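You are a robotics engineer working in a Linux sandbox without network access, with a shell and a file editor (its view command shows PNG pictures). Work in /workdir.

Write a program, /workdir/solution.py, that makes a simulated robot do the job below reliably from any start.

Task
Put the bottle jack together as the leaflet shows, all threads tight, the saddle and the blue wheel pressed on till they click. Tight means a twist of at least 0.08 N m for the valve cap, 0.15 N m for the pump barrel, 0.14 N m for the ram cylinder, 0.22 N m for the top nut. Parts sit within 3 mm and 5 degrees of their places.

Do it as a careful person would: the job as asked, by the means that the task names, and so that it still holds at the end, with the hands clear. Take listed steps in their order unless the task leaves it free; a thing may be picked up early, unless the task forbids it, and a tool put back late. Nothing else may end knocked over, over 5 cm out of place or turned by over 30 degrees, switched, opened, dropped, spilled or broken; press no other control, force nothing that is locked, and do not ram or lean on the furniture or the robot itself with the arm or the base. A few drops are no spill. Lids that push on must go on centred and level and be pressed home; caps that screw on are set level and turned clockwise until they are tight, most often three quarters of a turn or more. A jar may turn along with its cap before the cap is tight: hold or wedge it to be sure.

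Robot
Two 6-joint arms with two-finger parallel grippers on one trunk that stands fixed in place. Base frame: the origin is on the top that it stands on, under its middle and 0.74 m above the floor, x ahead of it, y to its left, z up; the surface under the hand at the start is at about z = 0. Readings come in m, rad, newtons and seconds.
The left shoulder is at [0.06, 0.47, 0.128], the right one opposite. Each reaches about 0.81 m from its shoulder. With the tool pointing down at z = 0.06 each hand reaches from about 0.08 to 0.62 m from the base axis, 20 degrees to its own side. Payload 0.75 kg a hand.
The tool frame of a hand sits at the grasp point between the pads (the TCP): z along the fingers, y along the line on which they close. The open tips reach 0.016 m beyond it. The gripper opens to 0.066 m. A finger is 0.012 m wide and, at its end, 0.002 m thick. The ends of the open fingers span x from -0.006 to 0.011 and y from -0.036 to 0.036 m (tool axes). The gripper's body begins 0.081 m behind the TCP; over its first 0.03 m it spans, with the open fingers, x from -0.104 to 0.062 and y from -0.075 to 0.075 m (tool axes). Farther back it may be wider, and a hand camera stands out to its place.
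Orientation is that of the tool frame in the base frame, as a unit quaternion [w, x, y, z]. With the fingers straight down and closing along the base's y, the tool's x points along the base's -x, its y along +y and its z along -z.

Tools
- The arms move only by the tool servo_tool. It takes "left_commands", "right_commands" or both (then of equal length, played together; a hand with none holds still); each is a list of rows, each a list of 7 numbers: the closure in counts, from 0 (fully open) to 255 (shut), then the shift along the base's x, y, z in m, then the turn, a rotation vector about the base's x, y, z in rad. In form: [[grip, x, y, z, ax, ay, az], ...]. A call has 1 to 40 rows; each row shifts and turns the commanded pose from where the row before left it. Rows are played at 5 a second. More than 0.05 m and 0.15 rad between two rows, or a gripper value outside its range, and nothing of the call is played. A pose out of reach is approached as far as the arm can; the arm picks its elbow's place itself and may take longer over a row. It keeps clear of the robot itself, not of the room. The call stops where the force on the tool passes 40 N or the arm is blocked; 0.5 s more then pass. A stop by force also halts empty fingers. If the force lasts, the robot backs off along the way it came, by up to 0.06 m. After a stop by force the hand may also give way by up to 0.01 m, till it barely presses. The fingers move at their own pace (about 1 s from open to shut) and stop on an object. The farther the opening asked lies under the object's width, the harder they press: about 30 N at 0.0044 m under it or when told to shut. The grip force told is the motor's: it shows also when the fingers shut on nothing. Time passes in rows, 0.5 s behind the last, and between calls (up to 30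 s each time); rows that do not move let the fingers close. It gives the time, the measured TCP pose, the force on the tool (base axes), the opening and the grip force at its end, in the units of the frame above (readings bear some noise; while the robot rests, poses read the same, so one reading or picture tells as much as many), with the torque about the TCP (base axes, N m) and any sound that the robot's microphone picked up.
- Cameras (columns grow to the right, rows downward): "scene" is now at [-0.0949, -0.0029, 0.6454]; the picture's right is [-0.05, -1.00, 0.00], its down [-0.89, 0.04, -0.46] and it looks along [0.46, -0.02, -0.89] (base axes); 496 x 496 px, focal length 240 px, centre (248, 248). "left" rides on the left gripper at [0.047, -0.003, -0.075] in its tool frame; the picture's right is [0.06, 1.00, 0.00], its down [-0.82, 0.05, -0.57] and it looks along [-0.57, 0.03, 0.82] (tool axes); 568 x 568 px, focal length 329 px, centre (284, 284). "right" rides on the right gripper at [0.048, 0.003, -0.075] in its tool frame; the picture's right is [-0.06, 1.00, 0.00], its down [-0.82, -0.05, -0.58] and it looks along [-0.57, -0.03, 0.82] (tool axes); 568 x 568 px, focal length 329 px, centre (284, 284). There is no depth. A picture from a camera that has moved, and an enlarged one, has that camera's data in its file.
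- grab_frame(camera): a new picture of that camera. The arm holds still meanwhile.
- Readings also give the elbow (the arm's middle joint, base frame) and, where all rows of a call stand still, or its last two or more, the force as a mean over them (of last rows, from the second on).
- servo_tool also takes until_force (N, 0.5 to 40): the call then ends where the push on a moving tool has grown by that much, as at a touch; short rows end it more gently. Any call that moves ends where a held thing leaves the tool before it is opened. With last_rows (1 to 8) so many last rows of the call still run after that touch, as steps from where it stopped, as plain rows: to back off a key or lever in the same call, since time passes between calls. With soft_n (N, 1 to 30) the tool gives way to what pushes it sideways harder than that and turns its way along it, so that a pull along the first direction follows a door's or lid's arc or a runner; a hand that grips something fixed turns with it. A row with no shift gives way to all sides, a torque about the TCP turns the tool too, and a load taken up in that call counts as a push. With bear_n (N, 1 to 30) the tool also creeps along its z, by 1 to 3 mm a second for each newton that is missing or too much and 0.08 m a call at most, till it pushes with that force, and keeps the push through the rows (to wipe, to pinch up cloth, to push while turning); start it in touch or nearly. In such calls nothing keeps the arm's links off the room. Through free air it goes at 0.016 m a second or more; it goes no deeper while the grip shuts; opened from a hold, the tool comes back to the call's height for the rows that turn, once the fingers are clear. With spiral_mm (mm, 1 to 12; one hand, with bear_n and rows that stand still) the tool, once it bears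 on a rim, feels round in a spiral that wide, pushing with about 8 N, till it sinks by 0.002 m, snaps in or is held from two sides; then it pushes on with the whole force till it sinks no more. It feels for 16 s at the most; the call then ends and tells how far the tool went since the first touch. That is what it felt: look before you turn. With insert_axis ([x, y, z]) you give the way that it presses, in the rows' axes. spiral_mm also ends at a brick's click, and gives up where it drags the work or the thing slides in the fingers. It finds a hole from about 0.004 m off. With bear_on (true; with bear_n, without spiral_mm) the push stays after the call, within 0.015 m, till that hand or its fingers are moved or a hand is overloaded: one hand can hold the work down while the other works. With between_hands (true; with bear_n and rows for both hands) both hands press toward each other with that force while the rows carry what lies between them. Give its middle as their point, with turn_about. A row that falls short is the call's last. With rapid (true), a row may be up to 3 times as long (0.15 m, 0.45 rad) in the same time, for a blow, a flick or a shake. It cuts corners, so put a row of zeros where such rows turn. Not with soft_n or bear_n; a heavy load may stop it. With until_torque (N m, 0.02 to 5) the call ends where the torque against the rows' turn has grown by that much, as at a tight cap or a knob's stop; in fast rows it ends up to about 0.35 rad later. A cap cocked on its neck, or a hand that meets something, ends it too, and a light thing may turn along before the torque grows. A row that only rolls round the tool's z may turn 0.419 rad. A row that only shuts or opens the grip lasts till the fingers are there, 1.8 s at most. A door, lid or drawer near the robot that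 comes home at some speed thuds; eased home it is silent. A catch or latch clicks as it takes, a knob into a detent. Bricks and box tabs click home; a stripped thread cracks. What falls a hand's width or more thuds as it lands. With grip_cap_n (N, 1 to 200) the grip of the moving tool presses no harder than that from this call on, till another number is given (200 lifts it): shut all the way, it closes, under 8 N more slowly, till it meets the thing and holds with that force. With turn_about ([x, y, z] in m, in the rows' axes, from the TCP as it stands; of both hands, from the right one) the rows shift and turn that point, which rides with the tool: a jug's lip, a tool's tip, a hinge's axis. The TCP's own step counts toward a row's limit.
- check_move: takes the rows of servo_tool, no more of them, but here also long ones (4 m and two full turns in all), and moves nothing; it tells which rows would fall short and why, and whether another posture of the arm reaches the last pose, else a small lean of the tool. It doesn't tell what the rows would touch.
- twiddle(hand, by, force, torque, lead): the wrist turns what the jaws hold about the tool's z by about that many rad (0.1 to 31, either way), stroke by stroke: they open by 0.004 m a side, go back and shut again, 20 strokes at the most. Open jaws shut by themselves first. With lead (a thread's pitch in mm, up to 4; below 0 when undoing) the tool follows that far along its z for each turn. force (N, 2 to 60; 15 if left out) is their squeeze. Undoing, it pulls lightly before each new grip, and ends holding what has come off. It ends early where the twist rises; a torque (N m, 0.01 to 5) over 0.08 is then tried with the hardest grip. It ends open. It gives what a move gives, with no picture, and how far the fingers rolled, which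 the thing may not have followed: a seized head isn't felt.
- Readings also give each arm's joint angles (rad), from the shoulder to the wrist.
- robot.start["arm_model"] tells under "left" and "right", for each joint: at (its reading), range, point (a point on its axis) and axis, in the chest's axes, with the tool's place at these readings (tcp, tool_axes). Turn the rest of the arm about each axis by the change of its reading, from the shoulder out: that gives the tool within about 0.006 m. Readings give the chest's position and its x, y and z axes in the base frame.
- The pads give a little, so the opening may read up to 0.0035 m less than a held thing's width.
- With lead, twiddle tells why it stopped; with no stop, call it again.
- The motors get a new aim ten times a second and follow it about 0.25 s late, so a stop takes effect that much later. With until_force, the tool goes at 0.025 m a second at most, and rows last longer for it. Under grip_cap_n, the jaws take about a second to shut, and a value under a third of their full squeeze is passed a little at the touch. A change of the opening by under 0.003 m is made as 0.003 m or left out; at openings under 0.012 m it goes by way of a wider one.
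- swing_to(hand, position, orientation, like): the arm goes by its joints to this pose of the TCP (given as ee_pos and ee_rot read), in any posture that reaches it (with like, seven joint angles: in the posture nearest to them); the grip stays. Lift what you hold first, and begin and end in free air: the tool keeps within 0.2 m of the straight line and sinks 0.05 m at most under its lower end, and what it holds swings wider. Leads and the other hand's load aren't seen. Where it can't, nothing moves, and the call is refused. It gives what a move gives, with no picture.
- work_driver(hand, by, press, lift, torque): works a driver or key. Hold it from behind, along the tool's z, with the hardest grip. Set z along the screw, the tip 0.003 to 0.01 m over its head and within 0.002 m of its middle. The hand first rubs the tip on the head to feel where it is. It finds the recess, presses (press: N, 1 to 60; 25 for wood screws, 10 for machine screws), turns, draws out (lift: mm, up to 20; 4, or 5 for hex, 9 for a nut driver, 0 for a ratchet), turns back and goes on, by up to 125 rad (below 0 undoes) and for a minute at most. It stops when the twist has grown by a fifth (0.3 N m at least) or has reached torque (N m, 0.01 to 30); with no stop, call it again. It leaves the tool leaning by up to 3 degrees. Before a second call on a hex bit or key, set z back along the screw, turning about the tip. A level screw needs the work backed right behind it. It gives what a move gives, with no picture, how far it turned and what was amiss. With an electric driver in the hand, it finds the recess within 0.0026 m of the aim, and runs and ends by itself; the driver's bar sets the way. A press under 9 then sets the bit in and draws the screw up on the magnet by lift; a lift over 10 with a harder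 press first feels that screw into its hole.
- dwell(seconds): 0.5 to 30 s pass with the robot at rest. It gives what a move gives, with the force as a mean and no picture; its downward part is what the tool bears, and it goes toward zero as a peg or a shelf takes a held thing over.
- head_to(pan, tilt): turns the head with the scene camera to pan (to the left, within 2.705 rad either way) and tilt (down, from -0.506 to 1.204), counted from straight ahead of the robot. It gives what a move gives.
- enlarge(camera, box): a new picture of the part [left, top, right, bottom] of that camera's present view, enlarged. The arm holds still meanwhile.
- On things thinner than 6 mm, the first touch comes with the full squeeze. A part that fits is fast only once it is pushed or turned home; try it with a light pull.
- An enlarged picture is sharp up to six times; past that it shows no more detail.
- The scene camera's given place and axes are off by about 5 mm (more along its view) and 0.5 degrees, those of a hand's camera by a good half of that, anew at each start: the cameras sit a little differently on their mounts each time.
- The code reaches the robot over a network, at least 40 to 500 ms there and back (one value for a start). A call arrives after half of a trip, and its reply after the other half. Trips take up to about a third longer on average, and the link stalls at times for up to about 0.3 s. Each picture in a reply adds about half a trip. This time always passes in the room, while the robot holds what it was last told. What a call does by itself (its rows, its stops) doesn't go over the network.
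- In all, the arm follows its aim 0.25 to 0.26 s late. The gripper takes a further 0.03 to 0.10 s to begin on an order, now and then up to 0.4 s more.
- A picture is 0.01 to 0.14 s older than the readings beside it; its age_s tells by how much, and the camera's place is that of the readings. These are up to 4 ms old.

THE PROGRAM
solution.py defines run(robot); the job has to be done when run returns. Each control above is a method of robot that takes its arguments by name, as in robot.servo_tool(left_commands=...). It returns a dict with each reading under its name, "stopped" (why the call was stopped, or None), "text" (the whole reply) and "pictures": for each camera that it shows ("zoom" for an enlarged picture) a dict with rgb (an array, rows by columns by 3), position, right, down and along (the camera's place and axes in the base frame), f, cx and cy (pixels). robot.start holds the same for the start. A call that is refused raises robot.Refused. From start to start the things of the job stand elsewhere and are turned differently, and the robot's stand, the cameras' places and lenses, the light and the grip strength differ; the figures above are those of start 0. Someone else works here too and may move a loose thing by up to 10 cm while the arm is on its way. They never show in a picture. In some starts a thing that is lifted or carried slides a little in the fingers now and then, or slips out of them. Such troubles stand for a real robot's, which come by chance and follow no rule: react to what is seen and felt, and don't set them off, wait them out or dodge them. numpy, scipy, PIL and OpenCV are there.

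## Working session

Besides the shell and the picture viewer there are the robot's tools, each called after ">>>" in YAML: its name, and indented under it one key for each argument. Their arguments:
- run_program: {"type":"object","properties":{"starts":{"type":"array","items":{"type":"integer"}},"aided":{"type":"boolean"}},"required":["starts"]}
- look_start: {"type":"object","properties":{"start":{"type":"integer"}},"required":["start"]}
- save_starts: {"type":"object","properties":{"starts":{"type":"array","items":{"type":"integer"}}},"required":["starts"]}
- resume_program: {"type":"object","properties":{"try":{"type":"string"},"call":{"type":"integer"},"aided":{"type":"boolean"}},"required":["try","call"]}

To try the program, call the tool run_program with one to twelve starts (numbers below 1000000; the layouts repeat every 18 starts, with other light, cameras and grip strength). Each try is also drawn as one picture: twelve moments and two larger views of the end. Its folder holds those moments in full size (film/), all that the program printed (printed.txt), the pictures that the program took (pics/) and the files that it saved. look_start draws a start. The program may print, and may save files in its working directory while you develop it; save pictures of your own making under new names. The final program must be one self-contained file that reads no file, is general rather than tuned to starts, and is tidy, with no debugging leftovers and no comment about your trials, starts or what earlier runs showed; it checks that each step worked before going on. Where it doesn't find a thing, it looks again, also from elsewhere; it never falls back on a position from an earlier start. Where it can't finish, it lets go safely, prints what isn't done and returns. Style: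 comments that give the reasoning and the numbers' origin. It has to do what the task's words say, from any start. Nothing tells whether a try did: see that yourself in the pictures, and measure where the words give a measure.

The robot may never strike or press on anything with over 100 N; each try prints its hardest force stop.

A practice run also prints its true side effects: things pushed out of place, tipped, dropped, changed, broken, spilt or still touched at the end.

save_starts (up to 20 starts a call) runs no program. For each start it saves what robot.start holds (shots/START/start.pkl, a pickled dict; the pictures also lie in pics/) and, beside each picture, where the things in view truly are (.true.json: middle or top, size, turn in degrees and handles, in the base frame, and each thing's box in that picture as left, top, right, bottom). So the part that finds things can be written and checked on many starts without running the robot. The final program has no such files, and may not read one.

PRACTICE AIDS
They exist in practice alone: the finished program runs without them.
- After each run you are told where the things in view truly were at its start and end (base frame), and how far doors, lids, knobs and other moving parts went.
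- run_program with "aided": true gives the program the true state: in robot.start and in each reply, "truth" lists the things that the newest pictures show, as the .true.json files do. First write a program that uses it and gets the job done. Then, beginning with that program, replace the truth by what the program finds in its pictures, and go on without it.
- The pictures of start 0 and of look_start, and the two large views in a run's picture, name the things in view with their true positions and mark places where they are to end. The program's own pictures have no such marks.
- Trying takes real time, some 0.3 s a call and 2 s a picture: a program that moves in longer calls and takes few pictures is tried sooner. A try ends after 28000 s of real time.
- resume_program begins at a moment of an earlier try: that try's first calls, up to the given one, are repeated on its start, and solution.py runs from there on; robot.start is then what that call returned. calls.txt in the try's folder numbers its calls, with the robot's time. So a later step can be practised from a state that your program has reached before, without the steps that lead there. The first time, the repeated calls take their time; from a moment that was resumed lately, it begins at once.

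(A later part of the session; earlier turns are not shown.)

```bash
cd /workdir/dev; sed -n 276,310p m9_job.py; cat m5_arm.py devhead.py mk.sh show.sh
```

```text
    def bring(self, arm, seat, tool):
        """Bring the load to just before its seat. Gives the tool's pose with it seated."""
        out = self.base.T[:3, :3] @ seat.way
        self.park(self.other(arm))
        self.travel(arm, arm.joints(shifted(self.aim(arm, self.base.T @ seat.entry, tool), out * (seat.clear + 0.024))))
        for back in (seat.clear + 0.012, seat.depth + 0.002):
            pic = arm.look()
            self.check_load(arm, pic)
            tool = self.aim(arm, self.check_base(arm, pic) @ seat.entry, tool)
            self.advance(arm, tool, out, back)
        for _ in range(4):
            left, aside = self.miss(arm, tool, out)
            if aside > 0.5 * MM:
                arm.step_to(shifted(tool, out * max(left - 0.5 * MM, seat.depth + 0.7 * MM)))
                log("trim", state(arm, tool, out))
        return tool

    @staticmethod
    def miss(arm, tool, out):
        """How far the load's leading end is from where it is with the tool at that pose: along the way in, and across it."""
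        end = arm.load[1][:3, 3]
        off = carry(arm.T, end) - carry(tool, end)
        return off @ out, np.linalg.norm(np.cross(off, out))

    def advance(self, arm, tool, out, back):
        """Go in till the tool is that far back from a pose. Steps that all go the same way leave the joints' friction
        as it is, so each takes out what the last one strayed by. It ends where the hand doesn't follow."""
        left, stuck = self.miss(arm, tool, out)[0], 0
        for _ in range(40):
            if left < back + MM or stuck == 2:
                break
            was = left
            arm.step_to(shifted(tool, out * max(back, left - np.clip(0.4 * (left - back), 0.003, 0.014))))
            left = self.miss(arm, tool, out)[0]


# ---------------------------------------------------------------- the arms
# Lengths and ranges are those of robot.start["arm_model"]. Angles about a link's own length count
# the same way round for both arms here; the left arm reads them with the other sign.

SHOULDER = {"left": pose((0.06, 0.47, 0.128)), "right": pose((0.06, -0.47, 0.128))}
UPPER_ARM, FOREARM, HAND = np.array([0.06, 0, 0.3]), 0.3, 0.1997
CRANK = np.arctan2(UPPER_ARM[0], UPPER_ARM[2])
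# The ranges less what the joints may be misread by. Elbow and wrist also stay clear of being
# straight, where a small step of the tool would take a large one of the joints.
LOWEST = np.array([-2.9, -1.7, CRANK + 0.4, -2.9, 0.3, -2.9])
HIGHEST = np.array([2.9, 1.12, 2.9, 2.9, 2.08, 2.9])
DOWN = turn(Y * np.pi)   # the tool's axes when it points straight down


def links(shoulder, q):
    """The elbow, the wrist and the tool's pose at these joint angles."""
    upper = shoulder[:3, :3] @ turn(Z * q[0]) @ turn(Y * q[1])
    lower = upper @ turn(Y * q[2])
    tool = lower @ turn(Z * q[3]) @ turn(Y * q[4]) @ turn(Z * q[5])
    elbow = shoulder[:3, 3] + upper @ UPPER_ARM
    wrist = elbow + lower[:, 2] * FOREARM
    return elbow, wrist, pose(wrist + tool[:, 2] * HAND, tool)


def tool_at(shoulder, q):
    return links(shoulder, q)[2]


def joints_for(shoulder, T):
    """The joint angles for a pose of the tool, with the elbow up. Out of reach, the elbow is straight."""
    T = inv(shoulder) @ T
    x, y, z = T[:3, 3] - T[:3, 2] * HAND
    upper = np.linalg.norm(UPPER_ARM)
    bend = np.arccos(np.clip((x * x + y * y + z * z - upper ** 2 - FOREARM ** 2) / (2 * upper * FOREARM), -1, 1))
    lift = np.arctan2(np.hypot(x, y), z) - np.arctan2(FOREARM * np.sin(bend), upper + FOREARM * np.cos(bend))
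    waist = np.arctan2(y, x)
    R = (turn(Z * waist) @ turn(Y * (lift + bend))).T @ T[:3, :3]
    return np.array([waist, lift - CRANK, bend + CRANK, np.arctan2(R[1, 2], R[0, 2]),
                     np.arccos(np.clip(R[2, 2], -1, 1)), np.arctan2(R[2, 1], -R[2, 0])])


def leeway(q):
    """How far the joints are from their bounds; negative beyond them."""
    return min(np.min(q - LOWEST), np.min(HIGHEST - q))


def row_between(A, B):
    return np.r_[B[:3, 3] - A[:3, 3], turn_of(B[:3, :3] @ A[:3, :3].T)]


OPEN = 66 * MM
STILL = np.zeros(6)
# By how much its aim must lead a joint before it slides, from small steps to and fro.
STICTION = np.array([3.5, 12, 9, 2.5, 4.5, 2.5]) * 1e-3


class Trouble(Exception):
    """A step went otherwise than it should."""


class Arm:
    """One arm. Its joints are misread by constant offsets, and both it and its camera are mounted a little
    otherwise than told; once that is known, q and T are its true angles and the tool's true pose."""

    def __init__(self, robot, side):
        self.robot, self.side = robot, side
        self.shoulder, self.offsets = SHOULDER[side], np.zeros(6)
        self.lead = np.zeros(6)   # how far each joint's aim is from where it would rest without friction
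        self.closure = 0
        self.load = None          # the thing in the fingers, and its pose in the tool's axes
        self.hold = None          # how it was taken, as one of ways_to_hold
        self.push = 0             # the force that the hand was last told to bear down with
        self.clicks = 0
        self.note(robot.start)
        self.told_mount = inv(self.T) @ Picture(robot.start["pictures"][side]).T
        self.mount = self.told_mount

    def note(self, reply):
        w, *xyz = reply[self.side + "_ee_rot"]
        self.read = joints_for(SHOULDER[self.side], pose(reply[self.side + "_ee_pos"], Rotation.from_quat([*xyz, w]).as_matrix()))
        self.width = reply[self.side + "_width"]
        self.force = np.array(reply.get(self.side + "_mean force", reply[self.side + "_force"]))
        self.twist = reply[self.side + "_moment"] @ self.T[:3, 2]
        self.clicks += any(sound in reply.get("text", "") for sound in ("snap", "click"))
        return reply

    @property
    def q(self):
        return self.read + self.offsets

    @property
    def T(self):
        return tool_at(self.shoulder, self.q)

    def joints(self, T):
        return joints_for(self.shoulder, T)

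    def as_read(self, q):
        return tool_at(SHOULDER[self.side], q - self.offsets)

    def look(self):
        """A picture from the hand's camera, with the camera's true pose. The joints creep on after a
        move and a picture is older than its readings, so the arm first comes to rest."""
        self.play([STILL] * 2)
        pic = Picture(self.robot.grab_frame(camera=self.side)["pictures"][self.side])
        self.read = pic.read = joints_for(SHOULDER[self.side], pic.T @ inv(self.told_mount))
        pic.T = self.T @ self.mount
        return pic

    def in_view(self, load=True):
        """The fingers and what they hold, as bodies in the camera's axes."""
        bodies = [(finger_solids(round(self.width / MM)), inv(self.mount))]
        if load and self.load:
            bodies.append((SHAPE[self.load[0].kind], inv(self.mount) @ self.load[1]))
        return bodies

    def play(self, steps, **options):
        """Play rows of shifts and turns, in as many calls as it takes."""
        rows = [[int(self.closure), *map(float, step)] for step in steps]
        for first in range(0, len(rows), 40):
            reply = self.note(self.robot.servo_tool(**{self.side + "_commands": rows[first:first + 40]}, **options))
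            if self.load and self.closure == 255 and (self.width < 0.3 * HOLDS[self.load[0].kind][0] * MM
                                                      or "left the tool" in (reply["stopped"] or "")):
                (thing, held), self.load = self.load, None
                thing.T = self.T @ held
                raise Trouble("the %s slipped out of the fingers" % thing.kind)
            if reply["stopped"]:
                if "spiral_mm" in options or "until_torque" in options:
                    break
                raise Trouble("the %s arm was %s" % (self.side, reply["stopped"]))
        return reply

    def follow(self, way, speed=0.03, **options):
        """Go by a list of joint angles, starting and ending gently. speed is in m a row; the tool
        turns by 4 rad for each m of that, which keeps under the 0.15 rad that a row may have. A nearly
        straight elbow goes slowly, as its friction reads as a large force then."""
        way = np.array([self.q, *way])
        fine = np.vstack([np.linspace(a, b, int(np.abs(b - a).max() / 0.02) + 1, endpoint=False)
                          for a, b in zip(way, way[1:])] + [way[-1]])
        poses = [self.as_read(q) for q in fine]
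        steps = np.array([row_between(a, b) for a, b in zip(poses, poses[1:])])
        elbow = np.abs(np.diff(fine[:, 2])) * 0.35 / np.maximum(fine[1:, 2] - CRANK, 0.4) ** 2
        lengths = [np.linalg.norm(steps[:, :3], axis=1), np.linalg.norm(steps[:, 3:], axis=1) / 4, elbow]
        done = np.r_[0, np.cumsum(np.max(lengths, axis=0) + 1e-9)]
        count = int(done[-1] / speed) + 1
        pace = np.convolve(np.ones(count), np.ones(min(count, 3)))
        marks = np.r_[0, np.cumsum(pace)] / pace.sum() * done[-1]
        stops = np.array([np.interp(marks, done, joint) for joint in fine.T]).T
        poses = [self.as_read(q) for q in stops]
        steps = [row_between(a, b) for a, b in zip(poses, poses[1:])]
        reply = self.play(steps, **options)
        for change in np.diff(stops, axis=0):
            self.lead = np.clip(self.lead + change, -STICTION, STICTION)
        return reply

    def line_to(self, T, speed=0.015):
        """Take the tool straight to a pose."""
        start = self.T
        count = int(max(np.linalg.norm((T - start)[:3, 3]) / 0.005, np.linalg.norm(turn_of(inv(start) @ T)) / 0.1)) + 1
        return self.follow([self.joints(between(start, T, k / count)) for k in range(count + 1)], speed)

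    def shift_aim(self, change, **options):
        """Shift the joints' aims by these angles."""
        row = row_between(self.as_read(self.q), self.as_read(self.q + change))
        count = int(max(np.linalg.norm(row[:3]) / 0.015, np.linalg.norm(row[3:]) / 0.08)) + 1
        return self.play([row / count] * count, **options)

    def step_to(self, T, **options):
        """One short step to a pose, aiming each joint that is to move ahead by its stiction.
        Gives by how much the joints fell short, beyond that."""
        change, before = self.joints(T) - self.q, self.read
        lead = 0.8 * STICTION * np.clip(change / 0.004, -1, 1)
        self.shift_aim(change + lead - self.lead, **options)
        lead += change - (self.read - before)
        self.lead = np.clip(lead, -STICTION, STICTION)
        return lead - self.lead

    def settle_at(self, T, within=1.0 * MM, point=(0, 0, 0.015), tries=6):
        """Step toward a pose until a point that rides with the tool is where it should be."""
        for _ in range(tries):
            if self.off(T, point) < within:
                return True
            self.step_to(T)
        return self.off(T, point) < within

    def off(self, T, point):
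        """How far the tool is from a pose; a degree counts like a millimetre."""
        return max(np.linalg.norm(carry(self.T, point) - carry(T, point)),
                   np.linalg.norm(turn_of(inv(T) @ self.T)) * MM / DEG)

    def open_to(self, width):
        """Set the opening for the rows to come."""
        self.closure = round(255 * np.clip(1 - width / OPEN, 0, 1))

    def grip(self, width, **options):
        self.open_to(width)
        return self.play([STILL], **options)

# ---- dev only
import pickle, time, copy
LOG = []
np.set_printoptions(precision=2, suppress=True, linewidth=200)
def log(*a, **k):
    s = ' '.join(('%.3f' % x) if isinstance(x, (float, np.floating)) else str(x) for x in a)
    with open('log.txt', 'a') as f:
        f.write('[%d] ' % Spy.calls + s + '\n')
    if k:
        k = {n: (packed(v) if isinstance(v, Picture) else v) for n, v in k.items()}
        with open('log.pkl', 'ab') as f:
            pickle.dump(dict(text=s, call=Spy.calls, **{'truth': Spy.truth, **k}), f)
def packed(p):
    return dict(rgb=p.raw, f=p.f, centre=p.centre, T=p.T, read=getattr(p, 'read', None))
class Spy:
    calls = 0
    t0 = time.time()
    truth = []
    def __init__(self, robot):
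        self._r = robot; self.start = robot.start; self.Refused = robot.Refused
    def __getattr__(self, name):
        f = getattr(self._r, name)
        def g(**k):
            Spy.calls += 1
            if Spy.calls > 3600 or time.time() - Spy.t0 > 5400: raise SystemExit('dev guard')
            r = f(**k)
            if r.get('truth'): Spy.truth = r['truth']
            with open('calls.pkl', 'ab') as o: pickle.dump((Spy.calls, name, k, {n: v for n, v in r.items() if n not in ('pictures', 'truth', 'text')}), o)
            with open('replies.txt', 'a') as o:
                o.write('[%d] %s %s\n' % (Spy.calls, name, {n: (len(v) if 'commands' in n else v) for n, v in k.items()}))
                if name not in ('grab_frame', 'enlarge'):
                    side = k.get('hand') or ('left' if 'left_commands' in k else 'right')
                    o.write('    ' + ' | '.join(l for l in r['text'].split('\n') if not l.startswith(('chest', 'head', 'left_' if side == 'right' else 'right_', side + '_j', side + '_el', side + '_ee_rot', side + ' joints'))) + '\n')
            return r
        return g
def save(job, name):
    st = dict(calls=Spy.calls, bench={k: v for k, v in job.__dict__.items() if k not in ('robot', 'arms')},
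              arms={s: {k: v for k, v in a.__dict__.items() if k != 'robot'} for s, a in job.arms.items()})
    class P(pickle.Pickler):
        def persistent_id(self, o):
            if isinstance(o, type) and o.__name__ in ('Thing', 'Lathe', 'Block', 'Seat'): return ('cls', o.__name__)
            if isinstance(o, Arm): return ('arm', o.side)
    with open('state_%s.pkl' % name, 'wb') as f: P(f).dump(st)
    log('saved', name)
def restore(cls, robot, fn):
    job = cls.__new__(cls); job.robot = robot
    job.arms = {s: Arm.__new__(Arm) for s in SHOULDER}
    class U(pickle.Unpickler):
        def persistent_load(self, p): return globals()[p[1]] if p[0] == 'cls' else job.arms[p[1]]
    st = U(open(fn, 'rb')).load()
    job.__dict__.update(st['bench']); Spy.calls = st['calls']
    for s, a in job.arms.items(): a.__dict__.update(st['arms'][s]); a.robot = robot
    return job

def truth_of(job, name):
    t = job.robot.grab_frame(camera='scene').get('truth', [])
    B = [x for x in t if x['name'] == 'jack base']
    if not B: return None
    B = pose([*B[0]['centre'][:2], 0], Z * B[0]['yaw'] * DEG)
    return [((carry(inv(B), x['centre']) * 1e3).round().tolist(), x['tilt'], x['yaw']) for x in t if name in x['name']]
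def state(arm, tool, out, r=None):
    tip = arm.load[1][:3, 3]; d = carry(arm.T, tip) - carry(tool, tip)
    return 'left %.1f side %s tilt %s F %s w %.1f %s' % (d @ out * 1e3, (d - out * (d @ out)) * 1e3, turn_of(inv(tool) @ arm.T) / DEG, arm.force, arm.width * 1e3,
        '' if r is None else ' | '.join(l for l in r['text'].split('\n') if not l.startswith(('chest', 'head', 'left', 'right', 'clock'))))
def state2(arm, tool, out, r):
    d = arm.T[:3, 3] - tool[:3, 3]
    return 'left %.1f side %s rot %.0f F %s w %.1f %s' % (d @ out * 1e3, (d - out * (d @ out))[:2] * 1e3, turn_of(inv(tool) @ arm.T)[2] / DEG, arm.force, arm.width * 1e3,
        ' | '.join(l for l in r['text'].split('\n') if not l.startswith(('chest', 'head', 'left', 'right', 'clock'))))
#!/bin/bash
# usage: mk.sh fresh|statefile [python run on job before work]  -> dev solution
cd /workdir/dev
if [ "$1" = fresh ]; then init="pass"; else init="job = restore(Job, job.robot, '/workdir/runs/$1')"; fi
cat > x_steps.py <<F


def begin(job):
    $init
    ${2:-pass}
    return job
F
./build.sh x_steps.py
#!/bin/bash
# usage: show.sh run [grep -v pattern]
sed -e 's/np.float64//g; s/array//g; s/  */ /g; s/\[ /[/g; s/ \]/]/g; s/fingers rolled/rolled/' /workdir/runs/$1*/log.txt | cut -c1-${W:-200} | grep -v -E "${2:-base 0|at hold|before|let go}"
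```

```bash
cd /workdir/dev; cat m7_bench.py
```

```text
# ---------------------------------------------------------------- the bench and what is on it

class Thing:
    def __init__(self, kind, T):
        self.kind, self.T = kind, T
        self.fitted = []   # the solids of the parts that have been put on it
        self.either_way = kind in EITHER_WAY

    @property
    def solids(self):
        return SHAPE[self.kind] + self.fitted

    @property
    def body(self):
        return self.solids, self.T

    @property
    def centre(self):
        return carry(self.T, middle(SHAPE[self.kind]))

    def overlaps(self, other):
        points = carry(inv(other.T) @ self.T, np.vstack([skin_of(self.kind), middle(SHAPE[self.kind])]))
        return min(solid.gaps(points).min() for solid in SHAPE[other.kind]) < -1.5 * MM


@functools.lru_cache(None)
def skin_of(kind):
    return np.vstack([solid.skin(8 * MM) for solid in SHAPE[kind]])


def seen_by(pic, bodies):
    return [(solids, inv(pic.T) @ T) for solids, T in bodies]


def heavy(arm):
    return arm.load is not None and arm.load[0].kind in HEAVY


def upright(T):
    """The pose on the table that is nearest to T."""
    return pose([*T[:2, 3], 0], Z * yaw_of(T))


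# Where a hand waits: outside the scene camera's view of the table.
PARKED = {side: joints_for(T, pose((0.25, T[1, 3], 0.28), DOWN)) for side, T in SHOULDER.items()}
# How far these are apt to be off, as the task gives it: the six joints, the camera's place and turn,
# and the shoulder's place and tilt.
ARM_DOUBT = np.array([2 * DEG] * 6 + [2.5 * MM] * 3 + [0.35 * DEG] * 3 + [2.5 * MM] * 3 + [0.45 * DEG] * 2)


def with_errors(arm, errors):
    """The joints' offsets, the camera's mount and the shoulder's pose for such a list of errors."""
    return errors[:6], nudged(arm.told_mount, errors[6:12]), nudged(SHOULDER[arm.side], [*errors[12:], 0])


def camera_at(arm, read, errors):
    offsets, mount, shoulder = with_errors(arm, errors)
    return tool_at(shoulder, read + offsets) @ mount


class Bench:
    """What is known of the table, and the ways to look at it and to move over it."""

    def __init__(self, robot):
        self.robot = robot
        self.arms = {side: Arm(robot, side) for side in SHOULDER}
        self.base = Thing("base", None)
        self.loose = []
        self.fixtures = []
        self.to_fit = list(STEPS)
        self.placed = False              # whether the first of those parts has been left on its seat
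        self.scene_error = np.zeros(3)   # by how much the scene camera misplaces things
        self.last_seen = None            # where the part was that went missing last

    def other(self, arm):
        return next(other for other in self.arms.values() if other is not arm)

    def bodies(self, without=()):
        return [thing.body for thing in [self.base, *self.loose, *self.fixtures] if thing.T is not None and thing not in without]

    def robot_bodies(self):
        return [(STAND, np.eye(4))] + [body for arm in self.arms.values() for body in arm_bodies(arm)]

    def missing(self):
        """The kinds of the parts that are still to be fitted and are not known to be anywhere."""
        wanted = collections.Counter(seat.kind for seat in self.to_fit[self.placed:])
        wanted.subtract(thing.kind for thing in self.loose + [arm.load[0] for arm in self.arms.values() if arm.load])
        return list(wanted.elements())

    def room(self, arm, without=()):
        bodies = self.bodies(without) + arm_bodies(self.other(arm))
        # The head makes out the ram by its top alone, and can't before the leaflet or the wall.
        if "ram" in self.missing():
            bodies.append(([box(FINGER, -130, 300, -700, 700, 0, 140)], self.fixtures[0].T))
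        return Room(arm, bodies)

    def travel(self, arm, q, margin=0.025):
        """Bring an arm through free air to these joint angles; the less room there is, the slower.
        A heavy part would swivel between the fingers if the hand were to tilt on the way."""
        load = carry(arm.load[1], skin_of(arm.load[0].kind)) if arm.load else None
        room = self.room(arm)
        for steady in (True, False)[not heavy(arm):]:
            for share, speed in ((1, 0.03), (0.5, 0.02), (0.25, 0.012)):
                way = room.way(arm.q, q, arm.width, load, margin * share, steady)
                if way is not None:
                    log("travel", arm.side, steady, share, len(way)) if share < 1 or heavy(arm) else None
                    return arm.follow(way, speed)
        raise Trouble("there is no free way for the %s arm" % arm.side)

    @staticmethod
    def parked(arm):
        return np.linalg.norm((arm.T - tool_at(arm.shoulder, PARKED[arm.side]))[:3, 3]) < 0.05

    def park(self, *arms):
        for arm in arms:
            if not self.parked(arm):
                place = tool_at(arm.shoulder, PARKED[arm.side])[:3, 3]
                turned = (arm.joints(pose(place, turn(Z * yaw) @ arm.T[:3, :3])) for yaw in np.arange(0, FULL, 0.3))
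                self.travel(arm, max(turned, key=leeway) if heavy(arm) else PARKED[arm.side])

    def views_of(self, arm, aim, near, far):
        """Joint angles from which the hand looks down at a point from so far, with the line of sight."""
        chance = np.random.default_rng(1)
        for _ in range(400):
            rot = turn(np.r_[chance.normal(size=2) * 0.45, 0]) @ turn(Z * chance.uniform(-np.pi, np.pi)) @ DOWN
            # The point is to be a little above the picture's middle, where the fingers don't hide it.
            point = carry(arm.mount, unit([0, -0.3, 1]) * chance.uniform(near, far))
            q, sight = arm.joints(pose(aim - rot @ point, rot)), rot @ unit(point - arm.mount[:3, 3])
            if leeway(q) > 0 and sight[2] < -0.6:
                yield q, sight

    def go_and_look(self, arm, aim, far, along=-Z):
        """A picture of a point by that hand, taken as nearly along a direction as can be, or None."""
        self.park(self.other(arm))
        room = self.room(arm)
        for q, _ in sorted(self.views_of(arm, aim, far, far + 0.04),
                           key=lambda view: np.linalg.norm(view[1] - along) + 0.08 * np.abs(view[0] - arm.q).sum()):
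            if room.clearance(q, OPEN) > 0.025:
                self.travel(arm, q)
                return arm.look()
        return None

    def nearer_arm(self, point):
        return self.arms["left" if point[1] > 0 else "right"]

    # ------------------------------------------------------------ finding things

    def overview(self):
        """The table as the scene camera sees it: as a whole, and put together from enlarged parts."""
        shot = self.robot.grab_frame(camera="scene")["pictures"]["scene"]
        side, size = int(0.5 * shot["f"]), shot["rgb"].shape[1]
        tiles = []
        for row, columns in enumerate(([-1.5, -0.5, 0.5], [-2, -1, 0, 1])):
            top = int(shot["cy"] - 0.46 * shot["f"]) + row * side
            for column in columns:
                left = int(np.clip(shot["cx"] + column * side, 0, size - side))
                tiles.append(self.robot.enlarge(camera="scene", box=[left, top, left + side, top + side])["pictures"]["zoom"])
        pics = Picture(shot), mosaic(tiles)
        for pic in pics:
            pic.T = shifted(pic.T, -self.scene_error)
        return pics

    def hidden(self, pic, thing):
        """The share of a thing that lies behind others, or outside the picture."""
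        points = carry(inv(pic.T) @ thing.T, skin_of(thing.kind))
        far = cast(seen_by(pic, self.robot_bodies() + self.bodies(without=[thing])), unit(points))[0]
        pixels = pic.pixels(points)
        return np.mean((far < np.linalg.norm(points, axis=1)) | ~pic.inside(pixels) | ~pic.colours(pixels[None])[0].any(axis=1))

    def take_stock(self, pic, any_rest):
        """Add to the loose things those of the missing ones that the picture shows."""
        known = self.bodies()
        free = open_table(pic, self.robot_bodies() + known)
        found = [(score, Thing(kind, T)) for kind in sorted(set(self.missing()))
                 for score, T in sightings(pic, SHAPE[kind], MAIN_HUE.get(kind, GREY), RESTS[kind][:None if any_rest else 1],
                                           free, seen_by(pic, known))]
        for score, thing in sorted(found, key=lambda sighting: -sighting[0]):
            if (score > 0.66 and thing.kind in self.missing() and self.hidden(pic, thing) < 0.6
                    and not any(thing.overlaps(t) or t.overlaps(thing) for t in self.loose)):
                self.loose.append(thing)
                thing.score = score  # DEV
        log("stock", self.missing(), pic=pic, things=[(t.kind, t.T, getattr(t, "score", 0)) for t in self.loose], base=self.base.T)

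    def find_base(self, pic):
        free = open_table(pic, self.robot_bodies() + [self.fixtures[0].body])
        found = sightings(pic, self.base.solids, RED, RESTS["base"], free)
        log("base found", [round(score, 2) for score, _ in found[:3]])
        if not found or found[0][0] < 0.55:
            raise Trouble("the base is not to be seen")
        self.base.T = found[0][1]

    def survey(self):
        """Clear the view, find the leaflet, the base and the parts, and learn the arms' errors."""
        # The hands start over everything, and the straight way to the side leads up and off the leaflet.
        for arm in self.arms.values():
            arm.line_to(tool_at(arm.shoulder, PARKED[arm.side]), speed=0.03)
        for pan, tilt in ((0, 1.05), (0.15, 1.0), (-0.15, 1.1)):
            self.robot.head_to(pan=pan, tilt=tilt)
            whole, close = self.overview()
            self.fixtures = [Thing("leaflet", find_leaflet(whole))]
            with contextlib.suppress(Trouble):
                self.find_base(close)
                break
        else:
            raise Trouble("the base is not to be seen")
        self.take_stock(close, any_rest=False)
        self.place_rack()
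        seen = self.base.T
        self.calibrate()
        # The hands now know the base's place better than the head's camera does. More than
        # that camera can be off by means that the base has been moved meanwhile.
        if np.linalg.norm((seen - self.base.T)[:3, 3]) < 0.02:
            self.scene_error = (seen - self.base.T)[:3, 3]
        for thing in self.loose + self.fixtures:
            thing.T = shifted(thing.T, -self.scene_error)
        self.search(any_rest=False)

    def still_there(self, pic, thing):
        """Whether the picture shows a thing at its place, give or take the camera's error, or can't tell."""
        others = seen_by(pic, self.robot_bodies() + self.bodies(without=[thing]))
        reach = 0.015 * pic.f / np.linalg.norm(thing.centre - pic.T[:3, 3])
        return self.hidden(pic, thing) > 0.4 or settle(pic, thing.solids, thing.T, reach, others)[0] > 0.6

    def refresh(self):
        """Look the table over again with the head, for whatever has been moved or has fallen."""
        self.park(*self.arms.values())
        pic = self.overview()[1]
        base_stays = self.still_there(pic, self.base)
        gone = [thing for thing in self.loose if not self.still_there(pic, thing)]
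        log("refresh", base_stays, [thing.kind for thing in gone])
        self.loose = [thing for thing in self.loose if thing not in gone]
        if not base_stays:
            self.find_base(pic)
        self.take_stock(pic, any_rest=True)

    def search(self, any_rest):
        """Look over the table with the hands for what is missing, nearest to where it was last."""
        spots = [np.array([x, y, 0]) for y in (0.37, 0.13, -0.13, -0.37) for x in (0.48, 0.3, 0.12)]
        if self.last_seen is not None:
            spots.sort(key=lambda spot: np.linalg.norm(spot - self.last_seen))
        for spot in spots:
            pic = self.go_and_look(self.nearer_arm(spot), spot, 0.3) if self.missing() else None
            if pic is not None:
                self.take_stock(pic, any_rest)
        self.place_rack()

    def place_rack(self):
        """The rack has the table's colour, so its pose is taken from the three rings on it."""
        rings = [thing for thing in self.loose if thing.kind in ("seal", "washer") and thing.T[2, 3] > 0.01]
        for count in (3, 2) if len(self.fixtures) == 1 else ():
            trials = []
            for spots, some in itertools.product(itertools.permutations(RACK, count), itertools.combinations(rings, count)):
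                if all(ring.kind == kind for ring, (kind, _) in zip(some, spots)):
                    model, seen = np.array([at for _, at in spots]) * MM, np.array([ring.centre for ring in some])
                    (x, y, _), (u, v, _) = (model - model.mean(axis=0)).T, (seen - seen.mean(axis=0)).T
                    T = pose(seen.mean(axis=0) * [1, 1, 0], Z * np.arctan2(x @ v - y @ u, x @ u + y @ v)) @ pose(-model.mean(axis=0))
                    trials.append((np.abs(carry(T, model) - seen)[:, :2].max(), T))
            miss, T = min(trials, key=lambda trial: trial[0], default=(np.inf, None))
            if miss < 0.01:
                return self.fixtures.append(Thing("rack", T))

    # ------------------------------------------------------------ the base, and the arms' errors

    def base_in(self, pic, arm):
        """The base's pose in the camera's axes and how sure that is, when it may be centimetres
        and several degrees from where it is thought to be."""
        solids, best = self.base.solids, (0, None, None)
        others = seen_by(pic, self.bodies(without=[self.base])) + arm.in_view()
        for roll in (0, -5 * DEG, 5 * DEG):
            T = inv(pic.T) @ self.base.T
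            sight = unit(carry(T, middle(solids)))
            T = pose(rot=sight * roll) @ T
            T = pose(rot=swing(sight, pic.rays(best_shift(pic, solids, T, 0.25 * pic.f, others)[1]))) @ T
            for reach in (20, 10, 5):
                T, share, info = fit(pic, solids, T, [0.015] * 3 + [0.1] * 3, others, reach)
            if share > best[0]:
                best = share, T, info
            if share > 0.6:
                break
        return best

    def measure_base(self):
        """Take the base's place anew from a look by the nearer hand."""
        arm = self.nearer_arm(self.base.centre)
        pic = self.go_and_look(arm, self.base.centre, 0.25)
        share, seen, _ = self.base_in(pic, arm) if pic else (0, None, None)
        log("measure base", share, share and step_between(self.base.T, pic.T @ seen) * ([1e3] * 3 + [1 / DEG] * 3))
        if share > 0.4:
            self.base.T = upright(pic.T @ seen)

    def telling_views(self, arm, count):
        """Joint angles from which the base is seen so as to tell the most about the arm's errors."""
        room, offers = self.room(arm), []
        for far in (0.27, 0.34):
            for q, _ in self.views_of(arm, carry(self.base.T, [0, 0, 0.03]), far - 0.08, far) if len(offers) < 2 * count else ():
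                if room.clearance(q, OPEN, enough=0.05) > 0.045:
                    camera = camera_at(arm, q, 0 * ARM_DOUBT)
                    J = np.array([step_between(camera, camera_at(arm, q, 1e-4 * e)) / 1e-4 for e in np.eye(len(ARM_DOUBT))])
                    J = np.c_[J.T, step_map(inv(self.base.T) @ camera)[:, [0, 1, 5]]]
                    offers.append((q, J.T @ np.diag(1 / np.square([0.5 * MM] * 3 + [0.003] * 3)) @ J))
        known, chosen = np.diag(1 / np.r_[ARM_DOUBT, [0.02] * 3] ** 2), []
        for _ in range(min(count, len(offers))):
            q, info = offers.pop(int(np.argmax([np.linalg.slogdet(known + info)[1] for _, info in offers])))
            known, chosen = known + info, chosen + [q]
        return sorted(chosen, key=lambda q: q[5])

    def solve_arms(self, views):
        """The arms' errors and the base's poses that explain the views, and what is left unexplained. A view
        is (arm, angles as read, the base in the camera's axes, weights, number of the base's place)."""
        guess, size = self.base.T, 2 * len(ARM_DOUBT)
        doubt = np.r_[ARM_DOUBT, ARM_DOUBT, [0.1, 0.1, 1] * (views[-1][4] + 1)]

        def unpack(x):
            x = x * doubt
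            return (dict(zip(self.arms.values(), x[:size].reshape(2, -1))),
                    [nudged(guess, [dx, dy, 0, 0, 0, yaw]) for dx, dy, yaw in x[size:].reshape(-1, 3)])

        def misses(x):
            errors, bases = unpack(x)
            return np.concatenate([weights @ step_between(seen, inv(camera_at(arm, read, errors[arm])) @ bases[place])
                                   for arm, read, seen, weights, place in views] + [x])

        result = least_squares(misses, np.zeros(len(doubt)), method="lm", ftol=1e-4)
        return *unpack(result.x), 2 * result.cost

    def calibrate(self):
        """Look at the base from several sides with each hand, and work out the arms' errors from that."""
        views, cost, place = [], 0, 0
        for arm in self.arms.values():
            for q in self.telling_views(arm, 7):
                self.travel(arm, q, margin=0.045)
                pic = arm.look()
                share, seen, info = self.base_in(pic, arm)
                log("view", arm.side, share, q, pic=pic, seen=seen)
                if share < 0.5:
                    self.park(arm)
                    self.find_base(self.overview()[1])
                    continue
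                # The joints' readings have steps of 1.5 mrad, which bounds what a view can tell.
                floor = step_map(inv(seen)) @ np.diag([0.3 * MM] * 3 + [0.0012] * 3)
                weights = np.linalg.cholesky(np.linalg.inv(np.linalg.inv(info) + floor @ floor.T)).T
                result = self.solve_arms(views + [(arm, arm.read, seen, weights, place)])
                if result[2] > cost + 80:   # far more than the six numbers of a view may add: the base was moved
                    place += 1
                    result = self.solve_arms(views + [(arm, arm.read, seen, weights, place)])
                views.append((arm, arm.read, seen, weights, place))
                errors, bases, cost = result
                self.base.T = bases[-1]
                for each in self.arms.values():
                    each.offsets, each.mount, each.shoulder = with_errors(each, errors[each])
                log("  cost", cost, place, arm.offsets / DEG, errors[arm][6:] * 1e3, self.base.T[:2, 3] * 1e3, yaw_of(self.base.T) / DEG)
            self.park(arm)
            if sum(view[0] is arm for view in views) < 4:
                raise Trouble("the %s hand does not see the base well" % arm.side)
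```

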